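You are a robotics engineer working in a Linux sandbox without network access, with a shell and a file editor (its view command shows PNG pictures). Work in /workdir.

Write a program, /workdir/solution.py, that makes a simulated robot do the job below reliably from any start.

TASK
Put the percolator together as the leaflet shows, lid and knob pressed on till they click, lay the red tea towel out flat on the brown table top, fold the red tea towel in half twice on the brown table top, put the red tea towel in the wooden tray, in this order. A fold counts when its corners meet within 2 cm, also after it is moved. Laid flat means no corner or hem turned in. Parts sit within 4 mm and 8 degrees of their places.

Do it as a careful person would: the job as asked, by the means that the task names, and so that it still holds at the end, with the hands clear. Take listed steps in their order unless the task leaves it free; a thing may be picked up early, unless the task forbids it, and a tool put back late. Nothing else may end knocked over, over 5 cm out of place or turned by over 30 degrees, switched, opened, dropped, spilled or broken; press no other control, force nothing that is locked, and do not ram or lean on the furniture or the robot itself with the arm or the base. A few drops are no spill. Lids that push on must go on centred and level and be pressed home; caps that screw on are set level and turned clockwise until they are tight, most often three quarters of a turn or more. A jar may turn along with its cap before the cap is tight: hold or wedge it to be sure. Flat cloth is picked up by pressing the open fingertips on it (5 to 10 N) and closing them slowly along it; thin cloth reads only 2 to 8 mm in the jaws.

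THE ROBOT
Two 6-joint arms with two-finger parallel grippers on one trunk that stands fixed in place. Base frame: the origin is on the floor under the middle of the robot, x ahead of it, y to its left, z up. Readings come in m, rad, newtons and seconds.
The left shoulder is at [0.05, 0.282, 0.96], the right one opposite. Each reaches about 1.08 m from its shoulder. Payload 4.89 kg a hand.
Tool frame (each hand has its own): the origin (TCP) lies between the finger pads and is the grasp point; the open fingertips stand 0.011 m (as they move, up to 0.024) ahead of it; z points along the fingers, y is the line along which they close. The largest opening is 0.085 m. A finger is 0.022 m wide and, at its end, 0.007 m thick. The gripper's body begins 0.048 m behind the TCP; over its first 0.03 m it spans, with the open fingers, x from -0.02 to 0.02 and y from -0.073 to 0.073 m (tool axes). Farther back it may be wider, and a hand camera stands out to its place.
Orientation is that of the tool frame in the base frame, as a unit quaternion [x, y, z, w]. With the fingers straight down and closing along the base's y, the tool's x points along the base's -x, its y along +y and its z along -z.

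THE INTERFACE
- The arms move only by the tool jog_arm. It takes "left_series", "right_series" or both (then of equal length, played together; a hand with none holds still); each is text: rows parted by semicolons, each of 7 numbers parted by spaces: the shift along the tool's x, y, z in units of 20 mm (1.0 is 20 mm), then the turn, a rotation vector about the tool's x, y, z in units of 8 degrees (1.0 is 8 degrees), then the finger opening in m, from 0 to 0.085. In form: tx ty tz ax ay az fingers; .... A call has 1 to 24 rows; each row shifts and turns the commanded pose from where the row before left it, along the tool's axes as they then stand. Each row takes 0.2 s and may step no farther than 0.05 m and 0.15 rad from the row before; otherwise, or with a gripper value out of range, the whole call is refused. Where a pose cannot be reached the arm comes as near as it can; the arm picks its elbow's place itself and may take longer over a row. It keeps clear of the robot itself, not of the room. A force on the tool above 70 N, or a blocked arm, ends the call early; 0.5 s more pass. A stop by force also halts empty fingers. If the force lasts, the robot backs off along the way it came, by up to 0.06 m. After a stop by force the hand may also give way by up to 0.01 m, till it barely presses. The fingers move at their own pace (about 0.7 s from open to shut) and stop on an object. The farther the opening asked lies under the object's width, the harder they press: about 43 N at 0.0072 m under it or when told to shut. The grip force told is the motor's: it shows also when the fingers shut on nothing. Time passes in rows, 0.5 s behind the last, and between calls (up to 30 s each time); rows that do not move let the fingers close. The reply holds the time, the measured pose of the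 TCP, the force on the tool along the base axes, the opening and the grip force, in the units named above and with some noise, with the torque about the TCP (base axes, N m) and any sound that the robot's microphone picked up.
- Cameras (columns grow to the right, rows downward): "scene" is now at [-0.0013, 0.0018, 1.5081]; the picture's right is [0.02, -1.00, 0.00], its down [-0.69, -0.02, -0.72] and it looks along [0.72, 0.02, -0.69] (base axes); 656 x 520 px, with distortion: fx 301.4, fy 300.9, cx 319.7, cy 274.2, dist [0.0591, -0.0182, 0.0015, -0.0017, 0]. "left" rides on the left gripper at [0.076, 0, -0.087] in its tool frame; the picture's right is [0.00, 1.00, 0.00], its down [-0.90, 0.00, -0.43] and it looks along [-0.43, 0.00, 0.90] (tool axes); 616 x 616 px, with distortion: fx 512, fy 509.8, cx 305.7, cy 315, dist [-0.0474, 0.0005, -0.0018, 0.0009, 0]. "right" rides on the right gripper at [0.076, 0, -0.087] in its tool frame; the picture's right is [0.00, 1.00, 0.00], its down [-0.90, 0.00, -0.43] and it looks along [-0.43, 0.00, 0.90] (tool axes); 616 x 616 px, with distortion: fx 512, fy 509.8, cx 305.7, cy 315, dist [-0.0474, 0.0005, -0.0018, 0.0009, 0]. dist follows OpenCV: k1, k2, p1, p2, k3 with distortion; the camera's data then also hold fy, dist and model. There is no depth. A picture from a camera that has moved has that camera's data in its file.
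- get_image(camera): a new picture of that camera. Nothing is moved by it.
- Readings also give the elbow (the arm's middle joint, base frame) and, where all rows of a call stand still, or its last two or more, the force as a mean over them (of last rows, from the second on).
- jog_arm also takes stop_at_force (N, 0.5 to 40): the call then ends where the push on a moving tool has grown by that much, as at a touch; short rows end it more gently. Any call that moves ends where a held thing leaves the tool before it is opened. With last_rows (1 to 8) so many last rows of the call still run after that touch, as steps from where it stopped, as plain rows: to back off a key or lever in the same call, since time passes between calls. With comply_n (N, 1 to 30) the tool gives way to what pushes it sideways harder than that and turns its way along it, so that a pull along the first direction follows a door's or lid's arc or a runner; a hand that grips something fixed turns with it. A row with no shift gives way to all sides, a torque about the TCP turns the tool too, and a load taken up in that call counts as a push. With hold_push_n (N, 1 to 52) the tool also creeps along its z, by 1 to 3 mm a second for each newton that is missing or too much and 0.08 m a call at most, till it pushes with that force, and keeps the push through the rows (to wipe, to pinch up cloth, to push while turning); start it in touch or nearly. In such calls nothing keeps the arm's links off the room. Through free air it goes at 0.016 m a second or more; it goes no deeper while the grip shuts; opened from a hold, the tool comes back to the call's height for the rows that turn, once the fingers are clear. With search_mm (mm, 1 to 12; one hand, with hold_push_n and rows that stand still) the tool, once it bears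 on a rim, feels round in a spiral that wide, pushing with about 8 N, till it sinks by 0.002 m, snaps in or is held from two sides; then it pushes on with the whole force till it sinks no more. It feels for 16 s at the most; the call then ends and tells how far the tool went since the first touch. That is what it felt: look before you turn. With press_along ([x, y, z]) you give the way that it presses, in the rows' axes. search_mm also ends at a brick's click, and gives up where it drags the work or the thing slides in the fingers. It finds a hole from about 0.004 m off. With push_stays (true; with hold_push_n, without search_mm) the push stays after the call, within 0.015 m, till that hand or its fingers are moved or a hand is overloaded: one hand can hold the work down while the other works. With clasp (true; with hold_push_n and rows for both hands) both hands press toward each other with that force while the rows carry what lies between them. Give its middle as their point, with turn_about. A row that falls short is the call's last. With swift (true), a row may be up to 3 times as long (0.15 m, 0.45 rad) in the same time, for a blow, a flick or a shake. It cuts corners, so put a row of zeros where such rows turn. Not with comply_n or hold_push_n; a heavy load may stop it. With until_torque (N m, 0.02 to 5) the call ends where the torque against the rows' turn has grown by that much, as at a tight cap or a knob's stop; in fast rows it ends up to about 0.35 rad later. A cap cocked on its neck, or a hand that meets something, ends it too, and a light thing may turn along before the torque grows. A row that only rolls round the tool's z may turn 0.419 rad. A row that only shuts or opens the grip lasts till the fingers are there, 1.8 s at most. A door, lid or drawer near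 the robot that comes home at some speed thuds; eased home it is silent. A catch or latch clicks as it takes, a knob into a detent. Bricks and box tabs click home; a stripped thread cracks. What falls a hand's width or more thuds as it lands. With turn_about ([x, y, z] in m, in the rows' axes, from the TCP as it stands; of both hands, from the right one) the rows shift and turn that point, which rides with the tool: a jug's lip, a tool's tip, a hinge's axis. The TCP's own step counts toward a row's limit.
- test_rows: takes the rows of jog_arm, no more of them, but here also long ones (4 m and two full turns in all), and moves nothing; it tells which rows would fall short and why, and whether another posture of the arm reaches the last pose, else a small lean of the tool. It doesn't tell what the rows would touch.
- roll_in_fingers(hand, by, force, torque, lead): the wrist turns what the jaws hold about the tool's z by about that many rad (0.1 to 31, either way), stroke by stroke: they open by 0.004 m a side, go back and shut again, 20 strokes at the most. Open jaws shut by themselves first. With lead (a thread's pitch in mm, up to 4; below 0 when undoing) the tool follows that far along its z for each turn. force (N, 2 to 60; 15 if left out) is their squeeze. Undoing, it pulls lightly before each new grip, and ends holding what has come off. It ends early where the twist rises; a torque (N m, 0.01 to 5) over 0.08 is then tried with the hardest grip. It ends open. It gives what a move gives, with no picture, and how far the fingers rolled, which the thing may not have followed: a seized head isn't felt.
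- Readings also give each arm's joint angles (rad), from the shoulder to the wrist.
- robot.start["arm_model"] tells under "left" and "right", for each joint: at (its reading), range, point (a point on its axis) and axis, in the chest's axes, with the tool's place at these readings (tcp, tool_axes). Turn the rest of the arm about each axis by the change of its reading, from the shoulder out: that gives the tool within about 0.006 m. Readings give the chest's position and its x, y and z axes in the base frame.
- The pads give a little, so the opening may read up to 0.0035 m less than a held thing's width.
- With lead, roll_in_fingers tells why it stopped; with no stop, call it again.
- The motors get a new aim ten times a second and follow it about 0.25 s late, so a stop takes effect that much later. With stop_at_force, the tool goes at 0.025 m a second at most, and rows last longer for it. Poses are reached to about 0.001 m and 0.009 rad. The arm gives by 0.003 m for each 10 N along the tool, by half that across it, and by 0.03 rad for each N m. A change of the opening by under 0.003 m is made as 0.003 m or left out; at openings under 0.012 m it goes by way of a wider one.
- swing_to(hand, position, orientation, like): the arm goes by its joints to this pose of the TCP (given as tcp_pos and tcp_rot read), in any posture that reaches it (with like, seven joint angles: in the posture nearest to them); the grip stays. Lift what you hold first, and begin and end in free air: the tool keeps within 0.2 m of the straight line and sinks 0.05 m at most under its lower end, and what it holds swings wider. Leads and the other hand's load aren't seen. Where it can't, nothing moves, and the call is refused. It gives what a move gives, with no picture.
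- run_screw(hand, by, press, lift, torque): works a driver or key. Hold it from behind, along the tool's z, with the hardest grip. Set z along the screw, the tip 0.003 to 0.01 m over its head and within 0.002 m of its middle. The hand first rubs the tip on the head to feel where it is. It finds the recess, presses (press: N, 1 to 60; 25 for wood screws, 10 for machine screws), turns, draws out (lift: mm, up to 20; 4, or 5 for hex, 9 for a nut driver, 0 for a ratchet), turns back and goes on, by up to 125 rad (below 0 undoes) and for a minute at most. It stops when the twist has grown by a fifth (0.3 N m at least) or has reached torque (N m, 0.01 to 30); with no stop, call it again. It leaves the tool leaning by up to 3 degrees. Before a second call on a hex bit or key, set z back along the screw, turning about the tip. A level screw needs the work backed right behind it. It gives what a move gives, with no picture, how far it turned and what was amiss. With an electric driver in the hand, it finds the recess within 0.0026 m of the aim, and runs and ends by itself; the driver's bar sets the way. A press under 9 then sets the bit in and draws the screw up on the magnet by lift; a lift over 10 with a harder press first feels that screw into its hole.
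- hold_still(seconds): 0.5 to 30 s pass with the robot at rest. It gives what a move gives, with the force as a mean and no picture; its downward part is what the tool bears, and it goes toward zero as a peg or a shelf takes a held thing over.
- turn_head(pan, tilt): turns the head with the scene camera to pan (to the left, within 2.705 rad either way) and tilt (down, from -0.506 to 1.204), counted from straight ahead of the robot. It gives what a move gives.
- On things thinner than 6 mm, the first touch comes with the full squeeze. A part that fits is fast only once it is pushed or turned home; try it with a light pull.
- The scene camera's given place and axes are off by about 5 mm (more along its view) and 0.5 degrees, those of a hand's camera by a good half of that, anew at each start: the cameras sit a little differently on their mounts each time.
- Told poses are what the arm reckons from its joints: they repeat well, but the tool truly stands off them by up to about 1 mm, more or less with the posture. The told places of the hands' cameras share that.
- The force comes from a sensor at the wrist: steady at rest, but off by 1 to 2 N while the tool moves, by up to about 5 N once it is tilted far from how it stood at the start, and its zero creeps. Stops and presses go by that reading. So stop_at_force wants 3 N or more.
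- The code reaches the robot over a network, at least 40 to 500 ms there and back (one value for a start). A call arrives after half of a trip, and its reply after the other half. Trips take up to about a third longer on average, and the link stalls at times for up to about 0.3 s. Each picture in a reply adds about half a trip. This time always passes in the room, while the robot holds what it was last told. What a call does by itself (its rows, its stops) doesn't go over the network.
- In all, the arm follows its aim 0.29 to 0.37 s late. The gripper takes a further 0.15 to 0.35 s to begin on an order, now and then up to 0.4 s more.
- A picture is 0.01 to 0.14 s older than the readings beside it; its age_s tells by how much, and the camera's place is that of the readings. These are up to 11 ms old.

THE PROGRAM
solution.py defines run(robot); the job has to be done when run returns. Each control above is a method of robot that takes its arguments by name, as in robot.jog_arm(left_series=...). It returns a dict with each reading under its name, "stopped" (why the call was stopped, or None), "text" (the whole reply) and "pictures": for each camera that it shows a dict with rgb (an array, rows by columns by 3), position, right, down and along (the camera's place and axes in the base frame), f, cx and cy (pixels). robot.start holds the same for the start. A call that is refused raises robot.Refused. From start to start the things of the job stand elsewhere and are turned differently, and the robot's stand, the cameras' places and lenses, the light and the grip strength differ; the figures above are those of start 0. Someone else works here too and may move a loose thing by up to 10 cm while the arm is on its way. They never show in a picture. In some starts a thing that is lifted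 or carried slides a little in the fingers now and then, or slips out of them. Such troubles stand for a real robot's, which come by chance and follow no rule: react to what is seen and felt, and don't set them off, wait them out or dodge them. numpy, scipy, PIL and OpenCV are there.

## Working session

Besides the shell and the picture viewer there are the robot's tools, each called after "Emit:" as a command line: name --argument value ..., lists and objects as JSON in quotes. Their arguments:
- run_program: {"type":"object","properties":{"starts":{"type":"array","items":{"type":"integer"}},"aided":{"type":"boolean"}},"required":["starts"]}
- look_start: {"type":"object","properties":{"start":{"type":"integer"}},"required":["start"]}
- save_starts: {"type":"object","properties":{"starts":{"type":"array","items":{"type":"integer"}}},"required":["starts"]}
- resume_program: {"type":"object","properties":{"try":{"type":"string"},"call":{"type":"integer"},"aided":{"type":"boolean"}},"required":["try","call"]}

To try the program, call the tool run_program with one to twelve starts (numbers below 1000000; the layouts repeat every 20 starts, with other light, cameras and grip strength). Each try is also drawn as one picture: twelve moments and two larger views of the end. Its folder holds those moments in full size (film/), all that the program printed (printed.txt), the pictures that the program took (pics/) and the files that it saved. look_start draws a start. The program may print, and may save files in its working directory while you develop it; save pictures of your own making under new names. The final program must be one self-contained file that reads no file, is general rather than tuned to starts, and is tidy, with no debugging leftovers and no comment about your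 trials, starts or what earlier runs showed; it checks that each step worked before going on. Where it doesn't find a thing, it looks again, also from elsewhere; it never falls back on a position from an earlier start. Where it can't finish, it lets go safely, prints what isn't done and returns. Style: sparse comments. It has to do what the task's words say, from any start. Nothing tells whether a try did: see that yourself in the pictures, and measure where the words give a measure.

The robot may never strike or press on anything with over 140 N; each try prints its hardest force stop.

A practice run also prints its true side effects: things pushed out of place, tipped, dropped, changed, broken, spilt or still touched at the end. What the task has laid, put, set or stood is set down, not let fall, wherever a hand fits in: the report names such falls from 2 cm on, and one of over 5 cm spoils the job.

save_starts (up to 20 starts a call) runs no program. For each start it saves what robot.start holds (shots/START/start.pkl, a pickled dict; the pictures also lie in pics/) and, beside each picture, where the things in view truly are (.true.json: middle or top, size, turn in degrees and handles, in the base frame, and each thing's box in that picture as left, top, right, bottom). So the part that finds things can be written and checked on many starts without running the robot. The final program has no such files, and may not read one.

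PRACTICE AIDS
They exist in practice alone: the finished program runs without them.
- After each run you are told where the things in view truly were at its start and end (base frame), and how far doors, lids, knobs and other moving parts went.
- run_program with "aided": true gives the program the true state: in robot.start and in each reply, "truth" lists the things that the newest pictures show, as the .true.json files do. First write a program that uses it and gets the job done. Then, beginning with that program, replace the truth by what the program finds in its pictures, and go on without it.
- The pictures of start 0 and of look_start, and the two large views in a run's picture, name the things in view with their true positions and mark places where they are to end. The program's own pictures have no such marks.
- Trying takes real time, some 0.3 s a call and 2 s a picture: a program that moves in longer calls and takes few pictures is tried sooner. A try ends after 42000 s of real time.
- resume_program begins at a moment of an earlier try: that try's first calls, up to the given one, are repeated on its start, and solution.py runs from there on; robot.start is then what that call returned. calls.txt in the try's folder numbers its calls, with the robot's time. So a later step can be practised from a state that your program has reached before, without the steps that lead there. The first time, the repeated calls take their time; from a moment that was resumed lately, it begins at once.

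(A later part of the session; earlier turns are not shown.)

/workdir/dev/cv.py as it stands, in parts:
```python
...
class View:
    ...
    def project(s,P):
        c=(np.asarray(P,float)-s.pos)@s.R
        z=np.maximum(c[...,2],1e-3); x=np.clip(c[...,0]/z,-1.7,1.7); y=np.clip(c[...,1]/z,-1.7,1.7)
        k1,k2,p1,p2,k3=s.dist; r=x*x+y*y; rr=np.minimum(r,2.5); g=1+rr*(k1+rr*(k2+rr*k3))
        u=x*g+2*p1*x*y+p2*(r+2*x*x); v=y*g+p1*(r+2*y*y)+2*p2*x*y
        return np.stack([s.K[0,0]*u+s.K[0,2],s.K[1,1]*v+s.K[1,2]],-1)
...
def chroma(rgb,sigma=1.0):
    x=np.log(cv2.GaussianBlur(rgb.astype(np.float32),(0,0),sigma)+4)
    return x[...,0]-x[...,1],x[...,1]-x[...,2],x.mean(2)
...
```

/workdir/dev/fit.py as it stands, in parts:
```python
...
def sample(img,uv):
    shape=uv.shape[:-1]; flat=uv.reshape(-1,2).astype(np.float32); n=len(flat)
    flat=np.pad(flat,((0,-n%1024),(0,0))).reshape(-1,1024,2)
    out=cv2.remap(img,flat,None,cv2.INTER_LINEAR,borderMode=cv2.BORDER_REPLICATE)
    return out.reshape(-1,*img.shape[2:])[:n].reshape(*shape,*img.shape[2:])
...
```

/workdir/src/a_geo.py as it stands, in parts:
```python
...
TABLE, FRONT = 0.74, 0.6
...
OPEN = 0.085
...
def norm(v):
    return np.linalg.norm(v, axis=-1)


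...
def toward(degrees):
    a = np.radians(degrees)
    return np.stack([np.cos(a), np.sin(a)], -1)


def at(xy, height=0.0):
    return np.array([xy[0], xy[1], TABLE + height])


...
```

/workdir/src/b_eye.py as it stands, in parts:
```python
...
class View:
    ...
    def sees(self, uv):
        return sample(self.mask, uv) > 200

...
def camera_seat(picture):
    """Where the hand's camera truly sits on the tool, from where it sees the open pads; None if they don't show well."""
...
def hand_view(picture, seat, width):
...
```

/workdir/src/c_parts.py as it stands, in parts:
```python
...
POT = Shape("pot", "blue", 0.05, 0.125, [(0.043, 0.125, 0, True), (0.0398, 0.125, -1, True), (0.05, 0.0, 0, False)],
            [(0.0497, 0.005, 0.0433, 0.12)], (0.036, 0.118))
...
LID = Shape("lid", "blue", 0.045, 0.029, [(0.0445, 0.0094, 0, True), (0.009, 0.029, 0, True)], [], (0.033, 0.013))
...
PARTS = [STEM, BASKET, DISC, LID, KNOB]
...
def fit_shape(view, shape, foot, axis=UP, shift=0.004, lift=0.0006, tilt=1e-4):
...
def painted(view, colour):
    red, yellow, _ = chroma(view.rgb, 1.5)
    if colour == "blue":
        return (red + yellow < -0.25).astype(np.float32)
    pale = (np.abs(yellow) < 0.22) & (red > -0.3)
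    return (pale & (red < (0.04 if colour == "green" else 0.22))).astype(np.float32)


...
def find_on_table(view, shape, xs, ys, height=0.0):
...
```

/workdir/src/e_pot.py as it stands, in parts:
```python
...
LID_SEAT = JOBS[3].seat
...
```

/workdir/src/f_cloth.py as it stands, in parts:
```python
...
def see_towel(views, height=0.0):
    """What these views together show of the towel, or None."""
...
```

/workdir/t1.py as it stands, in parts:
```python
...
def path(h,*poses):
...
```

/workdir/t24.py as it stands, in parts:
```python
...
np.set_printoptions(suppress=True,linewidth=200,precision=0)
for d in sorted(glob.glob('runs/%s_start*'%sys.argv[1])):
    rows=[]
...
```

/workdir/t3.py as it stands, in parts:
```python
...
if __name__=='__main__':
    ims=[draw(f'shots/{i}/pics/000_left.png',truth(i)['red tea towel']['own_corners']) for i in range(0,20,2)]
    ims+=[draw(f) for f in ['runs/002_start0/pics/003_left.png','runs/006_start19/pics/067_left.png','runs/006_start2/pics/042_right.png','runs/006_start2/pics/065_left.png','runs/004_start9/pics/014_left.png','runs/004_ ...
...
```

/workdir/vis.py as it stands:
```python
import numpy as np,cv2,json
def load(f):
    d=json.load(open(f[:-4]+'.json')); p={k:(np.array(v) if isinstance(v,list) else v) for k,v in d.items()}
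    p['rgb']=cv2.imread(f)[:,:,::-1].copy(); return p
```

Emit:
run_program --starts '[1000,1001,1002,1003,1004,1005,1006,1007,1008,1009,1010,1011]'

```text
start 1000: the program ran to its end; ended at 630 s after 310 calls; force stops 0; side effects: none; picture: runs/047_start1000/film.png
truly, at the start (base frame, m): percolator pot middle [0.918, -0.2, 0.802], turned 0.0 degrees; pump stem middle [0.712, -0.254, 0.798], turned -54.0 degrees; grounds basket middle [0.946, -0.402, 0.759], turned -149.0 degrees; spreader disc middle [0.659, -0.014, 0.747], turned -9.0 degrees; percolator lid middle [0.713, -0.374, 0.754], turned 22.0 degrees; lid knob middle [0.924, -0.32, 0.753], turned 26.0 degrees; red tea towel middle [0.885, 0.067, 0.759], its own corners [[0.805, 0.096, 0.741], [0.902, 0.114, 0.743], [1.059, 0.069, 0.741], [0.885, -0.024, 0.741]], 28% lying open; brown table top top [0.91, 0.1, 0.74], turned -90.0 degrees; wooden tray inside top [0.839, 0.455, 0.744], turned -89.0 degrees
truly, at the end (base frame, m): percolator pot middle [0.918, -0.2, 0.802], turned 1.0 degrees; percolator lid middle [0.915, -0.2, 0.873], turned 33.0 degrees; lid knob middle [0.915, -0.2, 0.89], turned -2.0 degrees; red tea towel middle [0.838, 0.461, 0.748], its own corners [[0.741, 0.524, 0.75], [0.745, 0.532, 0.745], [0.742, 0.534, 0.746], [0.742, 0.529, 0.748]], 27% lying open; brown table top top [0.91, 0.1, 0.74], turned -90.0 degrees; wooden tray inside top [0.839, 0.455, 0.744], turned -89.0 degrees; leaflet middle [1.114, -0.34, 0.873], turned -90.0 degrees; wooden tray middle [0.839, 0.455, 0.755], turned -89.0 degrees
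Done.

start 1001: the program ran to its end; ended at 617 s after 287 calls; force stops 0; side effects: none; picture: runs/047_start1001/film.png
truly, at the start (base frame, m): percolator pot middle [0.89, -0.154, 0.802], turned 15.0 degrees; pump stem middle [0.679, -0.368, 0.798], turned 80.0 degrees; grounds basket middle [0.731, -0.15, 0.759], turned -109.0 degrees; spreader disc middle [0.725, -0.057, 0.747], turned 97.0 degrees; percolator lid middle [0.926, -0.351, 0.754], turned 108.0 degrees; lid knob middle [0.683, -0.253, 0.753], turned 30.0 degrees; red tea towel middle [0.915, 0.123, 0.758], its own corners [[0.814, 0.126, 0.741], [0.916, 0.17, 0.741], [1.091, 0.172, 0.741], [0.908, 0.026, 0.741]], 29% lying open; brown table top top [0.91, 0.1, 0.74], turned -90.0 degrees; wooden tray inside top [0.926, 0.482, 0.744], turned -87.0 degrees
truly, at the end (base frame, m): percolator pot middle [0.89, -0.155, 0.802], turned 16.0 degrees; percolator lid middle [0.887, -0.155, 0.873], turned 122.0 degrees; lid knob middle [0.887, -0.155, 0.89], turned 33.0 degrees; red tea towel middle [0.924, 0.488, 0.748], its own corners [[0.828, 0.557, 0.745], [0.829, 0.547, 0.763], [0.826, 0.553, 0.749], [0.827, 0.556, 0.748]], 27% lying open; brown table top top [0.91, 0.1, 0.74], turned -90.0 degrees; wooden tray inside top [0.926, 0.482, 0.744], turned -87.0 degrees; leaflet middle [1.115, -0.3, 0.873], turned -89.0 degrees
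Done.

start 1002: the program ran to its end; ended at 647 s after 313 calls; force stops 0; side effects: none; picture: runs/047_start1002/film.png
truly, at the start (base frame, m): percolator pot middle [0.853, -0.156, 0.802], turned 73.0 degrees; pump stem middle [0.789, -0.314, 0.798], turned -2.0 degrees; grounds basket middle [0.666, -0.345, 0.759], turned -71.0 degrees; spreader disc middle [0.729, -0.121, 0.747], turned 3.0 degrees; percolator lid middle [0.767, -0.409, 0.754], turned 93.0 degrees; lid knob middle [0.695, -0.249, 0.753], turned 179.0 degrees; red tea towel middle [0.868, 0.134, 0.762], its own corners [[0.782, 0.153, 0.741], [0.883, 0.175, 0.741], [1.019, 0.17, 0.742], [0.856, 0.062, 0.741]], 21% lying open; wooden tray inside top [0.845, 0.449, 0.744], turned -118.0 degrees
truly, at the end (base frame, m): percolator pot middle [0.854, -0.155, 0.802], turned 73.0 degrees; percolator lid middle [0.853, -0.157, 0.873], turned 110.0 degrees; lid knob middle [0.853, -0.157, 0.89], turned -177.0 degrees; red tea towel middle [0.837, 0.459, 0.748], its own corners [[0.788, 0.568, 0.745], [0.782, 0.559, 0.752], [0.787, 0.566, 0.75], [0.787, 0.567, 0.748]], 27% lying open; brown table top top [0.91, 0.1, 0.74], turned -90.0 degrees; wooden tray inside top [0.845, 0.449, 0.744], turned -118.0 degrees; leaflet middle [1.114, -0.295, 0.873], turned -88.0 degrees; wooden tray middle [0.845, 0.449, 0.755], turned -118.0 degrees
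Done.

start 1003: the program ran to its end; ended at 1260 s after 507 calls; force stops 0; side effects: none; picture: runs/047_start1003/film.png
truly, at the start (base frame, m): percolator pot middle [0.928, -0.189, 0.802], turned -78.0 degrees; pump stem middle [0.8, -0.069, 0.798], turned -72.0 degrees; grounds basket middle [0.894, -0.329, 0.759], turned -173.0 degrees; spreader disc middle [0.698, -0.061, 0.747], turned -41.0 degrees; percolator lid middle [0.686, -0.38, 0.754], turned -41.0 degrees; lid knob middle [0.809, -0.163, 0.753], turned -136.0 degrees; red tea towel middle [0.848, 0.129, 0.758], its own corners [[0.765, 0.14, 0.741], [0.853, 0.179, 0.741], [0.994, 0.188, 0.741], [0.893, 0.044, 0.741]], 29% lying open; wooden tray inside top [0.886, 0.357, 0.744], turned -92.0 degrees
truly, at the end (base frame, m): percolator pot middle [0.93, -0.188, 0.802], turned -78.0 degrees; percolator lid middle [0.929, -0.185, 0.873], turned -30.0 degrees; lid knob middle [0.929, -0.185, 0.89], turned -140.0 degrees; red tea towel middle [0.881, 0.363, 0.748], its own corners [[0.785, 0.435, 0.747], [0.791, 0.439, 0.75], [0.791, 0.432, 0.755], [0.787, 0.433, 0.745]], 27% lying open; brown table top top [0.91, 0.1, 0.74], turned -90.0 degrees; wooden tray inside top [0.886, 0.357, 0.744], turned -92.0 degrees; leaflet middle [1.115, -0.338, 0.873], turned -88.0 degrees
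Done.

start 1004: the program ran to its end; ended at 797 s after 363 calls; force stops 0; side effects: none; picture: runs/047_start1004/film.png
truly, at the start (base frame, m): percolator pot middle [0.918, -0.2, 0.802], turned 0.0 degrees; pump stem middle [0.782, -0.187, 0.798], turned 70.0 degrees; grounds basket middle [0.681, -0.153, 0.759], turned -124.0 degrees; spreader disc middle [0.783, -0.071, 0.747], turned 100.0 degrees; percolator lid middle [0.924, -0.329, 0.754], turned -103.0 degrees; lid knob middle [0.689, -0.059, 0.753], turned 56.0 degrees; red tea towel middle [0.903, 0.127, 0.761], its own corners [[0.816, 0.131, 0.741], [0.91, 0.17, 0.743], [1.046, 0.158, 0.741], [0.904, 0.023, 0.742]], 24% lying open; brown table top top [0.91, 0.1, 0.74], turned -90.0 degrees; wooden tray inside top [0.914, 0.404, 0.744], turned -111.0 degrees; wooden tray middle [0.914, 0.404, 0.755], turned -111.0 degrees
truly, at the end (base frame, m): percolator pot middle [0.919, -0.201, 0.802], turned 0.0 degrees; percolator lid middle [0.916, -0.201, 0.873], turned -115.0 degrees; lid knob middle [0.916, -0.201, 0.89], turned 41.0 degrees; red tea towel middle [0.904, 0.413, 0.748], its own corners [[0.842, 0.515, 0.747], [0.845, 0.513, 0.756], [0.843, 0.511, 0.757], [0.84, 0.512, 0.745]], 27% lying open; brown table top top [0.91, 0.1, 0.74], turned -90.0 degrees; wooden tray inside top [0.914, 0.404, 0.744], turned -111.0 degrees; leaflet middle [1.117, -0.319, 0.873], turned -90.0 degrees
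Done.

start 1005: the program ran to its end; ended at 508 s after 248 calls; force stops 0; side effects: none; picture: runs/047_start1005/film.png
truly, at the start (base frame, m): percolator pot middle [0.889, -0.167, 0.802], turned 92.0 degrees; pump stem middle [0.784, -0.289, 0.798], turned 32.0 degrees; grounds basket middle [0.84, -0.382, 0.759], turned 159.0 degrees; spreader disc middle [0.778, -0.124, 0.747], turned -76.0 degrees; percolator lid middle [0.657, -0.331, 0.754], turned -34.0 degrees; lid knob middle [0.963, -0.406, 0.753], turned -41.0 degrees; red tea towel middle [0.813, 0.149, 0.758], its own corners [[0.742, 0.189, 0.741], [0.839, 0.172, 0.741], [0.982, 0.119, 0.741], [0.779, 0.081, 0.741]], 25% lying open; wooden tray inside top [0.859, 0.425, 0.744], turned -59.0 degrees; wooden tray middle [0.859, 0.425, 0.755], turned -59.0 degrees
truly, at the end (base frame, m): percolator pot middle [0.888, -0.167, 0.802], turned 92.0 degrees; percolator lid middle [0.888, -0.17, 0.873], turned -28.0 degrees; lid knob middle [0.888, -0.17, 0.89], turned -26.0 degrees; red tea towel middle [0.842, 0.426, 0.747], its own corners [[0.727, 0.434, 0.753], [0.724, 0.433, 0.745], [0.722, 0.438, 0.746], [0.723, 0.438, 0.748]], 27% lying open; brown table top top [0.91, 0.1, 0.74], turned -90.0 degrees; wooden tray inside top [0.859, 0.425, 0.744], turned -59.0 degrees; leaflet middle [1.114, -0.34, 0.873], turned -90.0 degrees; wooden tray middle [0.859, 0.425, 0.755], turned -59.0 degrees
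Done.

start 1006: the program ran to its end; ended at 151 s after 108 calls; force stops 0; side effects: none; picture: runs/047_start1006/film.png
truly, at the start (base frame, m): percolator pot middle [0.79, -0.192, 0.802], turned 5.0 degrees; pump stem middle [0.778, -0.055, 0.798], turned -148.0 degrees; grounds basket middle [0.897, -0.382, 0.759], turned 63.0 degrees; spreader disc middle [0.669, -0.301, 0.747], turned -172.0 degrees; percolator lid middle [0.733, -0.409, 0.754], turned -102.0 degrees; lid knob middle [0.655, 0.018, 0.753], turned -44.0 degrees; red tea towel middle [0.869, 0.138, 0.758], its own corners [[0.775, 0.124, 0.745], [0.861, 0.192, 0.749], [1.008, 0.216, 0.741], [0.884, 0.088, 0.748]], 27% lying open; brown table top top [0.91, 0.1, 0.74], turned -90.0 degrees; wooden tray inside top [0.938, 0.494, 0.744], turned -115.0 degrees
truly, at the end (base frame, m): percolator pot middle [0.79, -0.193, 0.802], turned 5.0 degrees; pump stem middle [0.786, -0.193, 0.802], turned -158.0 degrees; percolator lid middle [0.787, -0.193, 0.873], turned -88.0 degrees; lid knob middle [0.787, -0.193, 0.89], turned -62.0 degrees; red tea towel middle [0.869, 0.138, 0.758], its own corners [[0.775, 0.124, 0.745], [0.861, 0.192, 0.749], [1.008, 0.216, 0.741], [0.884, 0.088, 0.748]], 27% lying open; brown table top top [0.91, 0.1, 0.74], turned -90.0 degrees; wooden tray inside top [0.938, 0.494, 0.744], turned -115.0 degrees; leaflet middle [1.09, -0.289, 0.873], turned -95.0 degrees
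Stopped: the percolator's lid and knob don't hold. Not done: the percolator is put together; the towel lies folded in the tray; the percolator is back in its place.

start 1007: the program ran to its end; ended at 687 s after 335 calls; force stops 0; side effects: none; picture: runs/047_start1007/film.png
truly, at the start (base frame, m): percolator pot middle [0.893, -0.164, 0.802], turned 98.0 degrees; pump stem middle [0.794, -0.404, 0.798], turned -3.0 degrees; grounds basket middle [0.752, -0.066, 0.759], turned 169.0 degrees; spreader disc middle [0.877, -0.39, 0.747], turned 159.0 degrees; percolator lid middle [0.752, -0.27, 0.754], turned 13.0 degrees; lid knob middle [0.764, -0.153, 0.753], turned 72.0 degrees; red tea towel middle [0.856, 0.155, 0.757], its own corners [[0.768, 0.169, 0.741], [0.867, 0.187, 0.742], [1.019, 0.205, 0.741], [0.848, 0.041, 0.741]], 29% lying open; brown table top top [0.91, 0.1, 0.74], turned -90.0 degrees; wooden tray inside top [0.851, 0.428, 0.744], turned -120.0 degrees; leaflet middle [1.071, -0.324, 0.873], turned -90.0 degrees
truly, at the end (base frame, m): percolator pot middle [0.894, -0.163, 0.802], turned 99.0 degrees; percolator lid middle [0.895, -0.166, 0.873], turned 19.0 degrees; lid knob middle [0.895, -0.166, 0.89], turned 65.0 degrees; red tea towel middle [0.842, 0.437, 0.748], its own corners [[0.8, 0.547, 0.755], [0.798, 0.547, 0.759], [0.793, 0.542, 0.757], [0.808, 0.532, 0.745]], 27% lying open; brown table top top [0.91, 0.1, 0.74], turned -90.0 degrees; wooden tray inside top [0.851, 0.428, 0.744], turned -120.0 degrees; leaflet middle [1.071, -0.324, 0.873], turned -90.0 degrees; wooden tray middle [0.851, 0.428, 0.755], turned -120.0 degrees
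Done.

start 1008: the program ran to its end; ended at 648 s after 316 calls; force stops 0; side effects: none; picture: runs/047_start1008/film.png
truly, at the start (base frame, m): percolator pot middle [0.866, -0.246, 0.802], turned -1.0 degrees; pump stem middle [0.714, -0.256, 0.798], turned -77.0 degrees; grounds basket middle [0.877, -0.37, 0.759], turned -123.0 degrees; spreader disc middle [0.79, -0.059, 0.747], turned 1.0 degrees; percolator lid middle [0.699, -0.406, 0.754], turned 78.0 degrees; lid knob middle [0.887, -0.125, 0.753], turned -153.0 degrees; red tea towel middle [0.833, 0.127, 0.758], its own corners [[0.733, 0.104, 0.741], [0.827, 0.166, 0.742], [0.99, 0.211, 0.741], [0.86, 0.016, 0.741]], 31% lying open; brown table top top [0.91, 0.1, 0.74], turned -90.0 degrees; wooden tray inside top [0.937, 0.469, 0.744], turned -72.0 degrees
truly, at the end (base frame, m): percolator pot middle [0.866, -0.247, 0.802], turned -1.0 degrees; percolator lid middle [0.863, -0.246, 0.873], turned 88.0 degrees; lid knob middle [0.863, -0.246, 0.89], turned -100.0 degrees; red tea towel middle [0.921, 0.47, 0.748], its own corners [[0.809, 0.514, 0.746], [0.811, 0.512, 0.751], [0.812, 0.506, 0.757], [0.81, 0.512, 0.745]], 27% lying open; brown table top top [0.91, 0.1, 0.74], turned -90.0 degrees; wooden tray inside top [0.937, 0.469, 0.744], turned -72.0 degrees; leaflet middle [1.096, -0.299, 0.873], turned -83.0 degrees
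Done.

start 1009: the program ran to its end; ended at 862 s after 400 calls; force stops 0; side effects: none; picture: runs/047_start1009/film.png
truly, at the start (base frame, m): percolator pot middle [0.875, -0.143, 0.802], turned 93.0 degrees; pump stem middle [0.672, -0.382, 0.798], turned 155.0 degrees; grounds basket middle [0.832, -0.284, 0.759], turned -178.0 degrees; spreader disc middle [0.722, -0.273, 0.747], turned -79.0 degrees; percolator lid middle [0.872, -0.426, 0.754], turned -130.0 degrees; lid knob middle [0.746, -0.072, 0.753], turned 176.0 degrees; red tea towel middle [0.894, 0.124, 0.76], its own corners [[0.819, 0.128, 0.741], [0.908, 0.166, 0.742], [1.039, 0.19, 0.741], [0.897, 0.03, 0.741]], 25% lying open; brown table top top [0.91, 0.1, 0.74], turned -90.0 degrees; wooden tray inside top [0.867, 0.333, 0.744], turned -89.0 degrees
truly, at the end (base frame, m): percolator pot middle [0.876, -0.142, 0.802], turned 92.0 degrees; percolator lid middle [0.876, -0.144, 0.873], turned -111.0 degrees; lid knob middle [0.876, -0.144, 0.89], turned 167.0 degrees; red tea towel middle [0.867, 0.338, 0.748], its own corners [[0.771, 0.412, 0.751], [0.772, 0.408, 0.748], [0.774, 0.414, 0.745], [0.771, 0.4, 0.751]], 26% lying open; brown table top top [0.91, 0.1, 0.74], turned -90.0 degrees; wooden tray inside top [0.867, 0.333, 0.744], turned -89.0 degrees; leaflet middle [1.119, -0.299, 0.873], turned -88.0 degrees
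Done.

start 1010: the program ran to its end; ended at 539 s after 267 calls; force stops 0; side effects: none; picture: runs/047_start1010/film.png
truly, at the start (base frame, m): percolator pot middle [0.887, -0.207, 0.802], turned -3.0 degrees; pump stem middle [0.816, -0.076, 0.798], turned 41.0 degrees; grounds basket middle [0.921, -0.438, 0.759], turned 163.0 degrees; spreader disc middle [0.681, -0.078, 0.747], turned -161.0 degrees; percolator lid middle [0.679, -0.288, 0.754], turned -84.0 degrees; lid knob middle [0.66, -0.195, 0.753], turned -176.0 degrees; red tea towel middle [0.923, 0.129, 0.759], its own corners [[0.844, 0.139, 0.741], [0.94, 0.171, 0.741], [1.074, 0.174, 0.741], [0.934, -0.001, 0.741]], 27% lying open; brown table top top [0.91, 0.1, 0.74], turned -90.0 degrees; wooden tray inside top [0.936, 0.412, 0.744], turned -119.0 degrees
truly, at the end (base frame, m): percolator pot middle [0.886, -0.207, 0.802], turned -3.0 degrees; percolator lid middle [0.883, -0.207, 0.873], turned -81.0 degrees; lid knob middle [0.883, -0.207, 0.89], turned 178.0 degrees; red tea towel middle [0.908, 0.399, 0.748], its own corners [[0.858, 0.501, 0.75], [0.861, 0.507, 0.745], [0.861, 0.508, 0.747], [0.859, 0.508, 0.748]], 27% lying open; brown table top top [0.91, 0.1, 0.74], turned -90.0 degrees; wooden tray inside top [0.936, 0.412, 0.744], turned -119.0 degrees; leaflet middle [1.109, -0.309, 0.873], turned -90.0 degrees
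Done.

start 1011: the program ran to its end; ended at 1098 s after 476 calls; force stops 0; side effects: none; picture: runs/047_start1011/film.png
truly, at the start (base frame, m): percolator pot middle [0.921, -0.179, 0.802], turned -97.0 degrees; pump stem middle [0.909, -0.452, 0.798], turned 116.0 degrees; grounds basket middle [0.693, -0.081, 0.759], turned 110.0 degrees; spreader disc middle [0.773, -0.213, 0.747], turned 10.0 degrees; percolator lid middle [0.697, -0.339, 0.754], turned 51.0 degrees; lid knob middle [0.869, -0.349, 0.753], turned -65.0 degrees; red tea towel middle [0.848, 0.126, 0.759], its own corners [[0.757, 0.124, 0.742], [0.832, 0.183, 0.741], [0.994, 0.192, 0.741], [0.831, 0.051, 0.742]], 27% lying open; wooden tray inside top [0.825, 0.487, 0.744], turned -70.0 degrees
truly, at the end (base frame, m): percolator pot middle [0.922, -0.18, 0.802], turned -97.0 degrees; percolator lid middle [0.923, -0.178, 0.873], turned 64.0 degrees; lid knob middle [0.923, -0.178, 0.89], turned -55.0 degrees; red tea towel middle [0.816, 0.488, 0.748], its own corners [[0.702, 0.528, 0.747], [0.703, 0.523, 0.745], [0.706, 0.528, 0.745], [0.706, 0.514, 0.75]], 27% lying open; brown table top top [0.91, 0.1, 0.74], turned -90.0 degrees; wooden tray inside top [0.825, 0.487, 0.744], turned -70.0 degrees; leaflet middle [1.112, -0.335, 0.873], turned -88.0 degrees; wooden tray middle [0.825, 0.487, 0.755], turned -70.0 degrees
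Done.
```

```bash
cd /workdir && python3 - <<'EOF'
import numpy as np
C={1000:[[0.741, 0.524, 0.75], [0.745, 0.532, 0.745], [0.742, 0.534, 0.746], [0.742, 0.529, 0.748]],
1001:[[0.828, 0.557, 0.745], [0.829, 0.547, 0.763], [0.826, 0.553, 0.749], [0.827, 0.556, 0.748]],
1002:[[0.788, 0.568, 0.745], [0.782, 0.559, 0.752], [0.787, 0.566, 0.75], [0.787, 0.567, 0.748]],
1003:[[0.785, 0.435, 0.747], [0.791, 0.439, 0.75], [0.791, 0.432, 0.755], [0.787, 0.433, 0.745]],
1004:[[0.842, 0.515, 0.747], [0.845, 0.513, 0.756], [0.843, 0.511, 0.757], [0.84, 0.512, 0.745]],
1005:[[0.727, 0.434, 0.753], [0.724, 0.433, 0.745], [0.722, 0.438, 0.746], [0.723, 0.438, 0.748]],
1007:[[0.8, 0.547, 0.755], [0.798, 0.547, 0.759], [0.793, 0.542, 0.757], [0.808, 0.532, 0.745]],
1008:[[0.809, 0.514, 0.746], [0.811, 0.512, 0.751], [0.812, 0.506, 0.757], [0.81, 0.512, 0.745]],
1009:[[0.771, 0.412, 0.751], [0.772, 0.408, 0.748], [0.774, 0.414, 0.745], [0.771, 0.4, 0.751]],
1010:[[0.858, 0.501, 0.75], [0.861, 0.507, 0.745], [0.861, 0.508, 0.747], [0.859, 0.508, 0.748]],
1011:[[0.702, 0.528, 0.747], [0.703, 0.523, 0.745], [0.706, 0.528, 0.745], [0.706, 0.514, 0.75]]}
for s,k in C.items():
    k=np.array(k); d=k[:,None]-k
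    print(s,'3D max %.1f'%(np.linalg.norm(d,axis=-1).max()*1000),'plan max %.1f'%(np.linalg.norm(d[...,:2],axis=-1).max()*1000))
EOF
ls runs/047_start1006 runs/047_start1006/pics | head -60; tail -45 runs/047_start1006/calls.txt
```

```text
1000 3D max 10.8 plan max 10.0
1001 3D max 20.6 plan max 10.0
1002 3D max 12.9 plan max 10.8
1003 3D max 10.8 plan max 7.2
1004 3D max 12.4 plan max 5.1
1005 3D max 9.5 plan max 6.4
1007 3D max 22.8 plan max 18.0
1008 3D max 13.9 plan max 8.5
1009 3D max 15.5 plan max 14.3
1010 3D max 8.4 plan max 7.6
1011 3D max 14.9 plan max 14.6
runs/047_start1006:
calls.txt
film
film.png
pics
printed.txt
solution.py

runs/047_start1006/pics:
000_left.json
000_left.png
000_right.json
000_right.png
000_scene.json
000_scene.png
002_right.json
002_right.png
005_right.json
005_right.png
007_right.json
007_right.png
009_right.json
009_right.png
012_right.json
012_right.png
018_right.json
018_right.png
026_right.json
026_right.png
028_right.json
028_right.png
034_right.json
034_right.png
042_right.json
042_right.png
045_right.json
045_right.png
051_right.json
051_right.png
058_right.json
058_right.png
061_right.json
061_right.png
064_right.json
064_right.png
067_right.json
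067_right.png
069_right.json
069_right.png
072_right.json
072_right.png
078_right.json
078_right.png
087_right.json
087_right.png
090_right.json
090_right.png
097_right.json
097_right.png
107_right.json
64 92.6 s jog_arm
65 94.5 s jog_arm
66 95.6 s jog_arm
67 97.4 s jog_arm
68 98.7 s jog_arm
69 100.1 s jog_arm
70 101.6 s jog_arm
71 101.7 s get_image
72 104.7 s jog_arm
73 104.8 s get_image
74 106.3 s jog_arm
75 107.4 s jog_arm
76 109.0 s jog_arm
77 111.2 s jog_arm
78 114.5 s jog_arm
79 114.6 s get_image
80 116.3 s jog_arm
81 118.3 s jog_arm
82 120.1 s jog_arm
83 121.9 s jog_arm
84 123.6 s jog_arm
85 125.0 s jog_arm
86 126.5 s jog_arm
87 126.6 s get_image
88 129.2 s jog_arm
89 129.3 s get_image
90 131.9 s jog_arm
91 131.9 s get_image
92 134.0 s jog_arm
93 134.0 s get_image
94 136.3 s jog_arm
95 136.4 s get_image
96 138.4 s jog_arm
97 138.7 s get_image
98 140.7 s jog_arm
99 140.8 s get_image
100 143.0 s jog_arm
101 143.1 s get_image
102 145.1 s jog_arm
103 145.2 s get_image
104 147.4 s jog_arm
105 147.5 s get_image
106 149.5 s jog_arm
107 149.6 s get_image
108 151.2 s jog_arm
```

View /workdir/runs/047_start1006/film.png

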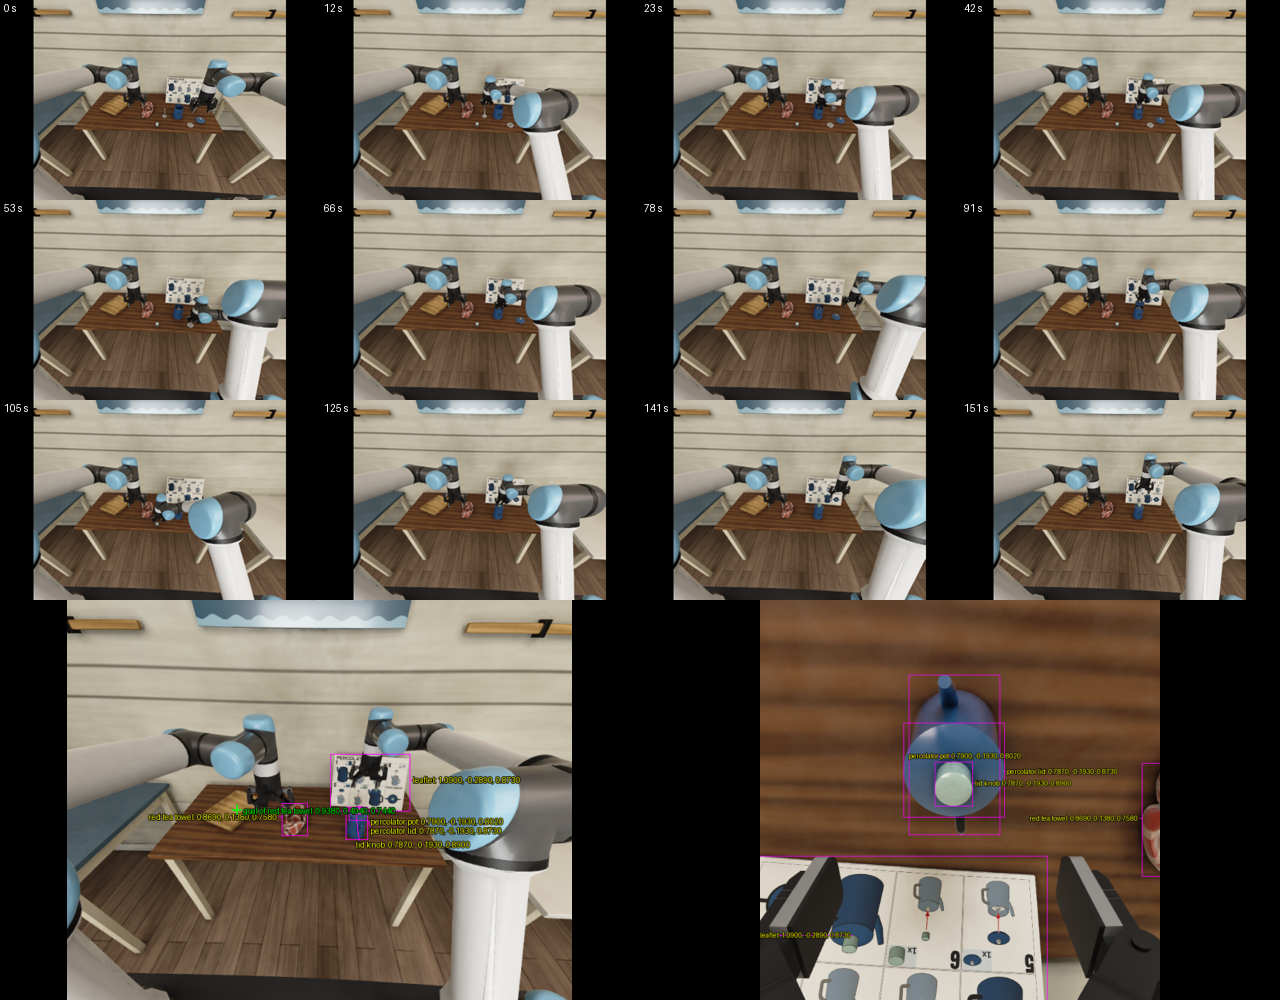

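```bash
cd /workdir && cat lib.py | head -60; ls runs/047_start1006/pics | grep png | tr '\n' ' '; cat runs/047_start1006/pics/097_right.json | head -c 900; python3 - <<'EOF'
import cv2,numpy as np
ims=[cv2.imread('/workdir/runs/047_start1006/pics/%s_right.png'%n) for n in('078','087','090','097','107')]
ims.append(ims[0]*0)
cv2.imwrite('/workdir/v/a.png',cv2.resize(np.vstack([np.hstack(ims[:3]),np.hstack(ims[3:])]),None,fx=0.8,fy=0.8))
EOF
```

```text
import glob,pickle,time,sys,os,json
for f in sorted(glob.glob('/workdir/src/[a-y]_*.py')): exec(compile(open(f).read(),f,'exec'))
def log(*a): pass
from vis import load; from mont import mont; from truthlib import truth
np.set_printoptions(precision=4, suppress=True, linewidth=170)
def dots(im,uv,s,col=(0,0,255),r=1):
    for p in uv.reshape(-1,2): cv2.circle(im,tuple(((p+.5)*s-.5).round().astype(int)),r,col,-1)
def picfile(run,n):
    import re
    ns=[int(m) for m in re.findall(r'  pic (\d+) ',open('runs/%s/log.txt'%run).read())]
    return [f for f in sorted(glob.glob('runs/%s/pics/*.png'%run)) if '/000_' not in f][ns.index(int(n))]
000_left.png 000_right.png 000_scene.png 002_right.png 005_right.png 007_right.png 009_right.png 012_right.png 018_right.png 026_right.png 028_right.png 034_right.png 042_right.png 045_right.png 051_right.png 058_right.png 061_right.png 064_right.png 067_right.png 069_right.png 072_right.png 078_right.png 087_right.png 090_right.png 097_right.png 107_right.png 109_right.png 112_right.png 114_right.png 116_right.png 118_right.png 121_right.png 123_right.png 125_right.png 127_right.png 130_right.png {"position": [0.7003, -0.2223, 1.0391], "right": [-0.297, 0.9549, 0.0042], "down": [0.7777, 0.2393, 0.5812], "along": [0.554, 0.1758, -0.8137], "f": 512.0, "cx": 305.7, "cy": 315.0, "fy": 509.8, "dist":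 [-0.0474, 0.0005, -0.0018, 0.0009, 0], "model": "radial", "age_s": 0.088}
```

View /workdir/v/a.png

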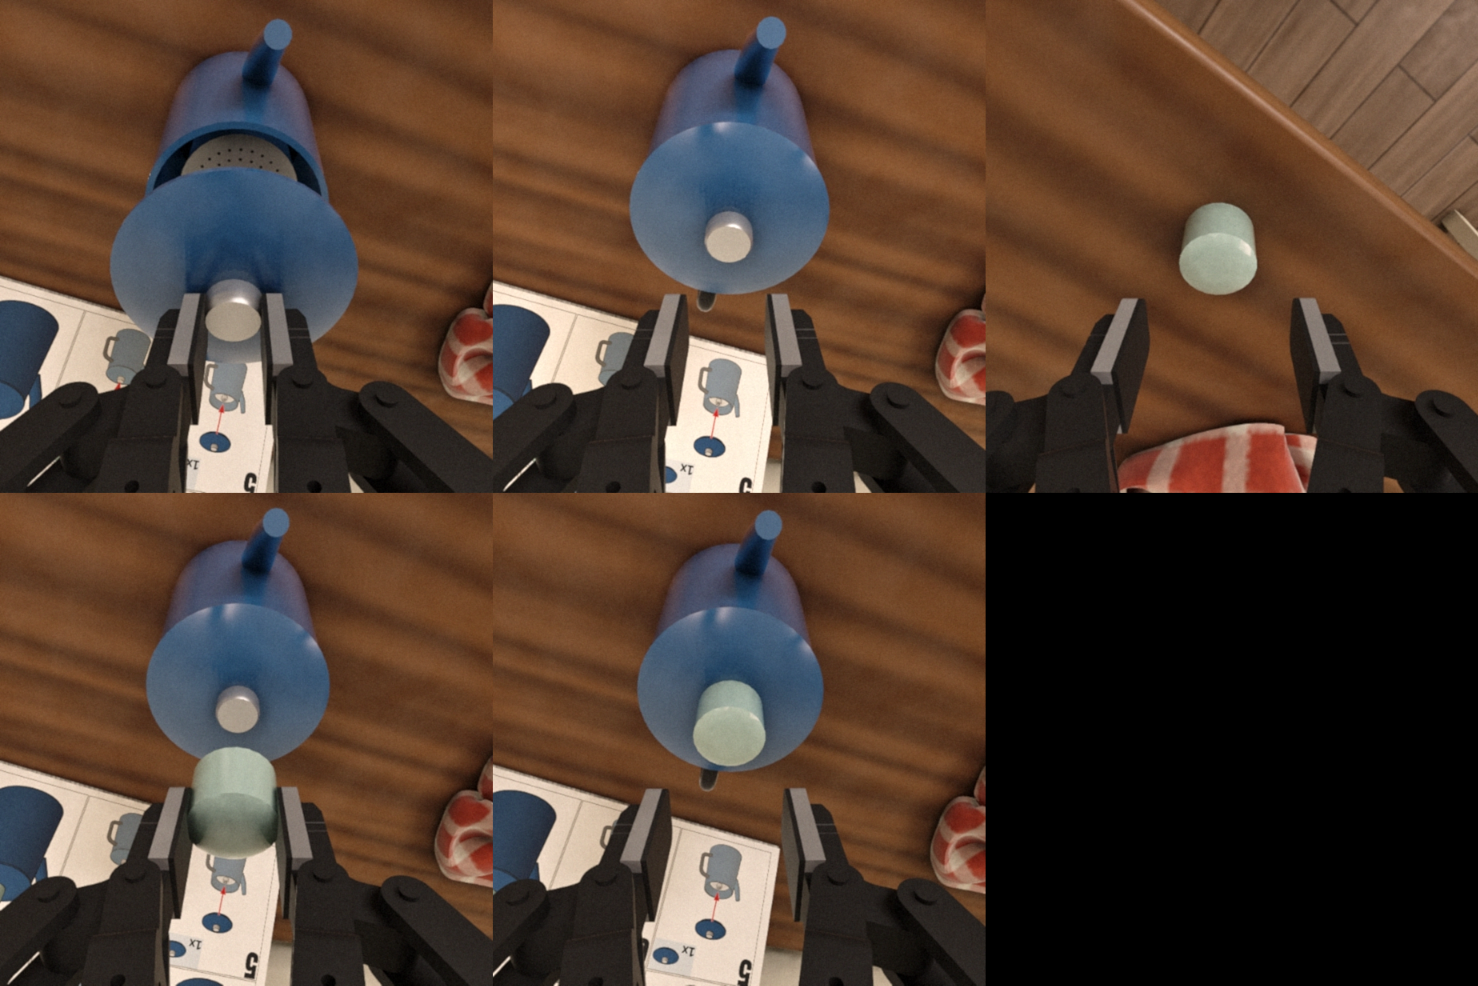

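```bash
cd /workdir && cat vis.py; cat > t50.py <<'EOF'
from lib import *
run=sys.argv[1]
seat=camera_seat(load('runs/%s/pics/000_right.png'%run))
for n in sys.argv[4:]:
    p=load('runs/%s/pics/%s_right.png'%(run,n)); v=hand_view(p,seat,0.048)
    c=np.array([float(sys.argv[2]),float(sys.argv[3])])
    f=find_on_table(v,LID,*(c[:,None]+[-0.02,0.02]),LID_SEAT)
    g=fit_shape(v,LID,at(c,LID_SEAT))
    uv=v.project(at(c,LID_SEAT)+np.c_[LID.paint[0]*toward(np.arange(0,360,45)),np.full(8,LID.paint[1])])
    r,y,_=chroma(v.rgb,1.5)
    print(n,v.tool_pos,f.foot,round(f.share,2),'| direct',g.foot,round(g.share,2),sample(r+y,uv).round(2),v.sees(uv)*1)
EOF
python3 t50.py 047_start1006 0.787 -0.193 097 107 112 114 116 118 121 123 125 127 130
```

```text
import numpy as np,cv2,json
def load(f):
    d=json.load(open(f[:-4]+'.json')); p={k:(np.array(v) if isinstance(v,list) else v) for k,v in d.items()}
    p['rgb']=cv2.imread(f)[:,:,::-1].copy(); return p
097 [ 0.7865 -0.1952  0.967 ] [ 0.7812 -0.1954  0.8586] 0.19 | direct [ 0.7873 -0.1938  0.8588] 0.89 [ 0.06 -0.2  -0.36 -0.62 -0.63 -0.52 -0.34 -0.23] [1 1 1 1 1 1 1 1]
107 [ 0.7863 -0.195   0.963 ] [ 0.7779 -0.2001  0.8586] 0.15 | direct [ 0.7869 -0.1945  0.8588] 0.74 [ 0.16 -0.17 -0.35 -0.63 -0.63 -0.53 -0.34 -0.21] [1 1 1 1 1 1 1 1]
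112 [ 0.7868 -0.1936  0.9558] [ 0.7735 -0.1983  0.8586] 0.19 | direct [ 0.7868 -0.1942  0.8586] 0.77 [ 0.16 -0.15 -0.35 -0.65 -0.65 -0.54 -0.32 -0.19] [1 1 1 1 1 1 1 1]
114 [ 0.7564 -0.1949  1.05  ] [ 0.7869 -0.1946  0.8589] 0.75 | direct [ 0.7869 -0.1946  0.8589] 0.74 [-0.23 -0.2  -0.42 -0.6  -0.63 -0.43 -0.38 -0.25] [1 1 1 1 1 1 1 1]
116 [ 0.7863 -0.1949  0.9549] [ 0.7697 -0.2007  0.8587] 0.11 | direct [ 0.7869 -0.1944  0.8588] 0.77 [ 0.16 -0.11 -0.34 -0.64 -0.64 -0.57 -0.33 -0.18] [1 1 1 1 1 1 1 1]
118 [ 0.7566 -0.1949  1.05  ] [ 0.787  -0.1945  0.859 ] 0.77 | direct [ 0.7871 -0.1945  0.859 ] 0.77 [-0.22 -0.2  -0.44 -0.6  -0.61 -0.43 -0.41 -0.24] [1 1 1 1 1 1 1 1]
121 [ 0.6986 -0.3005  1.0506] [ 0.7872 -0.195   0.8587] 0.67 | direct [ 0.7872 -0.195   0.8587] 0.7 [ 0.3   0.13 -0.29 -0.59 -0.61 -0.6  -0.36 -0.21] [1 1 1 1 1 1 1 0]
123 [ 0.7867 -0.196   0.9548] [ 0.7766 -0.1935  0.8586] 0.11 | direct [ 0.7871 -0.1944  0.8588] 0.78 [ 0.16 -0.11 -0.32 -0.62 -0.63 -0.55 -0.34 -0.19] [1 1 1 1 1 1 1 1]
125 [ 0.7559 -0.1958  1.05  ] [ 0.7873 -0.1944  0.859 ] 0.75 | direct [ 0.7873 -0.1944  0.859 ] 0.75 [-0.18 -0.19 -0.43 -0.62 -0.6  -0.42 -0.38 -0.26] [1 1 1 1 1 1 1 1]
127 [ 0.787  -0.1952  0.9558] [ 0.7769 -0.1994  0.8586] 0.15 | direct [ 0.7869 -0.1944  0.859 ] 0.77 [ 0.16 -0.12 -0.34 -0.65 -0.62 -0.54 -0.33 -0.19] [1 1 1 1 1 1 1 1]
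130 [ 0.7559 -0.1946  1.0503] [ 0.7872 -0.1946  0.8589] 0.75 | direct [ 0.7872 -0.1946  0.8589] 0.75 [-0.19 -0.19 -0.43 -0.62 -0.6  -0.42 -0.4  -0.25] [1 1 1 1 1 1 1 1]
```

```bash
cd /workdir && cat > truth47.py <<'EOF'
T47={1000:[(0.918,-0.2),(0.712,-0.254),(0.946,-0.402),(0.659,-0.014),(0.713,-0.374),(0.924,-0.32)],
1001:[(0.89,-0.154),(0.679,-0.368),(0.731,-0.15),(0.725,-0.057),(0.926,-0.351),(0.683,-0.253)],
1002:[(0.853,-0.156),(0.789,-0.314),(0.666,-0.345),(0.729,-0.121),(0.767,-0.409),(0.695,-0.249)],
1003:[(0.928,-0.189),(0.8,-0.069),(0.894,-0.329),(0.698,-0.061),(0.686,-0.38),(0.809,-0.163)],
1004:[(0.918,-0.2),(0.782,-0.187),(0.681,-0.153),(0.783,-0.071),(0.924,-0.329),(0.689,-0.059)],
1005:[(0.889,-0.167),(0.784,-0.289),(0.84,-0.382),(0.778,-0.124),(0.657,-0.331),(0.963,-0.406)],
1006:[(0.79,-0.192),(0.778,-0.055),(0.897,-0.382),(0.669,-0.301),(0.733,-0.409),(0.655,0.018)],
1007:[(0.893,-0.164),(0.794,-0.404),(0.752,-0.066),(0.877,-0.39),(0.752,-0.27),(0.764,-0.153)],
1008:[(0.866,-0.246),(0.714,-0.256),(0.877,-0.37),(0.79,-0.059),(0.699,-0.406),(0.887,-0.125)],
1009:[(0.875,-0.143),(0.672,-0.382),(0.832,-0.284),(0.722,-0.273),(0.872,-0.426),(0.746,-0.072)],
1010:[(0.887,-0.207),(0.816,-0.076),(0.921,-0.438),(0.681,-0.078),(0.679,-0.288),(0.66,-0.195)],
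1011:[(0.921,-0.179),(0.909,-0.452),(0.693,-0.081),(0.773,-0.213),(0.697,-0.339),(0.869,-0.349)]}
EOF
cat > t51.py <<'EOF'
# colour of the parts' paint rings at their true places
from lib import *
from truth47 import T47
import pickle
out=[]
for s,T in T47.items():
    d='runs/047_start%d/pics/'%s
    seat=camera_seat(load(d+'000_right.png'))
    fs=[f for f in sorted(glob.glob(d+'*_right.png')) if int(os.path.basename(f).split('_')[0])<135]
    for f in fs:
        v=hand_view(load(f),seat,0.04); r,y,l=chroma(v.rgb,1.5)
        wood=[np.median(c[20:330:4,::4]) for c in(r,y)]
        for name,shape,xy,h in [(sh.name,sh,xy,0) for sh,xy in zip([POT]+PARTS,T)]+[('lidded',LID,T[0],LID_SEAT)]:
            if not v.sees(v.project(at(xy,h+shape.top)[None]))[0]: continue
            g=fit_shape(v,shape,at(xy,h))
            if g.share<0.62: continue
            uv=v.project(g.foot+np.c_[shape.paint[0]*toward(np.arange(0,360,45)),np.full(8,shape.paint[1])]); seen=v.sees(uv)
            if seen.sum()<5: continue
            out.append((s,os.path.basename(f),name,g.share,sample(r,uv)[seen],sample(y,uv)[seen],sample(painted(v,shape.colour),uv)[seen].mean(),wood))
pickle.dump(out,open('v/paint.pkl','wb'))
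for s in T47:
    o=[k for k in out if k[0]==s]
    print(s,'wood',np.median([k[7] for k in o],0).round(2),end=' | ')
    for name in ['pot']+[p.name for p in PARTS]+['lidded']:
        q=[k for k in o if k[2]==name]
        if q: print(name[:6],'%.2f r%.2f y%.2f'%(min(k[6] for k in q),np.median(np.concatenate([k[4] for k in q])),np.median(np.concatenate([k[5] for k in q]))),end=' | ')
    print()
EOF
time python3 t51.py
```

```text
1000 wood [0.33 0.35] | pot 1.00 r-0.77 y-0.48 | pump s 1.00 r0.02 y0.04 | basket 1.00 r0.01 y0.00 | spread 1.00 r0.02 y0.05 | lid 0.80 r-0.30 y-0.25 | knob 1.00 r-0.10 y0.06 | lidded 0.88 r-0.29 y-0.23 | 
1001 wood [0.31 0.38] | pot 0.42 r-0.57 y-0.44 | pump s 1.00 r0.00 y0.05 | basket 1.00 r-0.00 y0.04 | spread 1.00 r-0.00 y0.06 | lid 0.88 r-0.42 y-0.28 | knob 1.00 r-0.10 y0.06 | lidded 0.75 r-0.31 y-0.22 | 
1002 wood [0.3  0.36] | pot 0.40 r-0.54 y-0.43 | pump s 1.00 r0.00 y0.04 | basket 1.00 r0.01 y0.03 | spread 1.00 r-0.00 y0.05 | lid 0.88 r-0.32 y-0.24 | knob 1.00 r-0.11 y0.06 | lidded 0.75 r-0.31 y-0.23 | 
1003 wood [0.33 0.4 ] | pot 1.00 r-0.73 y-0.45 | pump s 1.00 r0.02 y0.06 | basket 1.00 r0.02 y0.04 | spread 1.00 r0.02 y0.08 | lid 0.77 r-0.33 y-0.24 | knob 1.00 r-0.11 y0.08 | 
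1004 wood [0.4  0.42] | pot 0.52 r-0.54 y-0.39 | pump s 1.00 r0.07 y0.07 | basket 1.00 r0.08 y0.08 | spread 1.00 r0.08 y0.10 | lid 0.80 r-0.32 y-0.25 | knob 1.00 r-0.05 y0.11 | lidded 0.75 r-0.25 y-0.20 | 
1005 wood [0.25 0.3 ] | pump s 1.00 r-0.08 y-0.04 | basket 1.00 r-0.06 y-0.04 | spread 1.00 r-0.10 y-0.05 | lid 0.88 r-0.41 y-0.32 | knob 1.00 r-0.18 y-0.00 | lidded 1.00 r-0.37 y-0.30 | 
1006 wood [0.44 0.47] | pot 0.42 r-0.55 y-0.39 | pump s 1.00 r0.11 y0.11 | basket 1.00 r0.12 y0.11 | spread 1.00 r0.10 y0.11 | lid 0.84 r-0.20 y-0.18 | knob 1.00 r-0.02 y0.12 | lidded 0.62 r-0.19 y-0.17 | 
1007 wood [0.3  0.42] | pot 0.62 r-0.55 y-0.42 | pump s 1.00 r-0.02 y0.06 | basket 1.00 r-0.02 y0.06 | spread 1.00 r-0.02 y0.06 | lid 1.00 r-0.37 y-0.24 | knob 1.00 r-0.15 y0.08 | lidded 0.75 r-0.31 y-0.20 | 
1008 wood [0.29 0.38] | pot 0.50 r-0.63 y-0.42 | pump s 1.00 r-0.01 y0.06 | basket 1.00 r-0.01 y0.05 | spread 1.00 r-0.01 y0.06 | lid 0.88 r-0.29 y-0.21 | knob 1.00 r-0.12 y0.08 | lidded 0.75 r-0.24 y-0.16 | 
1009 wood [0.35 0.46] | pot 0.50 r-0.53 y-0.36 | pump s 1.00 r0.03 y0.10 | basket 1.00 r0.04 y0.10 | spread 1.00 r0.03 y0.11 | lid 0.88 r-0.27 y-0.19 | knob 1.00 r-0.09 y0.12 | lidded 0.75 r-0.24 y-0.15 | 
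1010 wood [0.29 0.3 ] | pot 0.50 r-0.58 y-0.45 | pump s 1.00 r0.00 y0.03 | basket 1.00 r-0.00 y-0.01 | spread 1.00 r-0.00 y0.03 | lid 0.82 r-0.33 y-0.27 | knob 1.00 r-0.09 y0.03 | lidded 0.75 r-0.30 y-0.24 | 
1011 wood [0.27 0.34] | pot 1.00 r-0.81 y-0.50 | pump s 1.00 r-0.02 y0.02 | basket 1.00 r-0.03 y-0.00 | spread 1.00 r-0.05 y0.01 | lid 0.88 r-0.35 y-0.25 | knob 1.00 r-0.12 y0.04 | lidded 0.88 r-0.33 y-0.24 | 
real	0m26.572s
user	0m25.563s
sys	0m1.005s
```

```bash
cd /workdir && cat > t52.py <<'EOF'
# last left-hand picture of each run, as a plan round the tray
from lib import *
ims=[]
for d in sorted(glob.glob('runs/%s_start*'%sys.argv[1])):
    fs=[f for f in sorted(glob.glob(d+'/pics/*_left.png')) if '/000_' not in f]
    if not fs: continue
    v=hand_view(load(fs[-1]),camera_seat(load(d+'/pics/000_left.png')),OPEN)
    s=see_towel([v],0.012); c=s.centre
    xs,ys=np.meshgrid(np.linspace(0.14,-0.14,400),np.linspace(0.14,-0.14,400),indexing='ij')
    uv=v.project(np.dstack([c[0]+xs,c[1]+ys,np.full(xs.shape,TABLE+0.01)])).astype(np.float32)
    im=cv2.remap(v.rgb,uv,None,cv2.INTER_CUBIC)[:,:,::-1].copy(); cv2.putText(im,d[-4:],(5,20),0,0.7,(255,255,255),2); ims.append(im)
while len(ims)%4: ims.append(ims[0]*0)
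cv2.imwrite('v/a.png',np.vstack([np.hstack(ims[i:i+4]) for i in range(0,len(ims),4)]))
EOF
python3 t52.py 047
```

```text
(no output)
```

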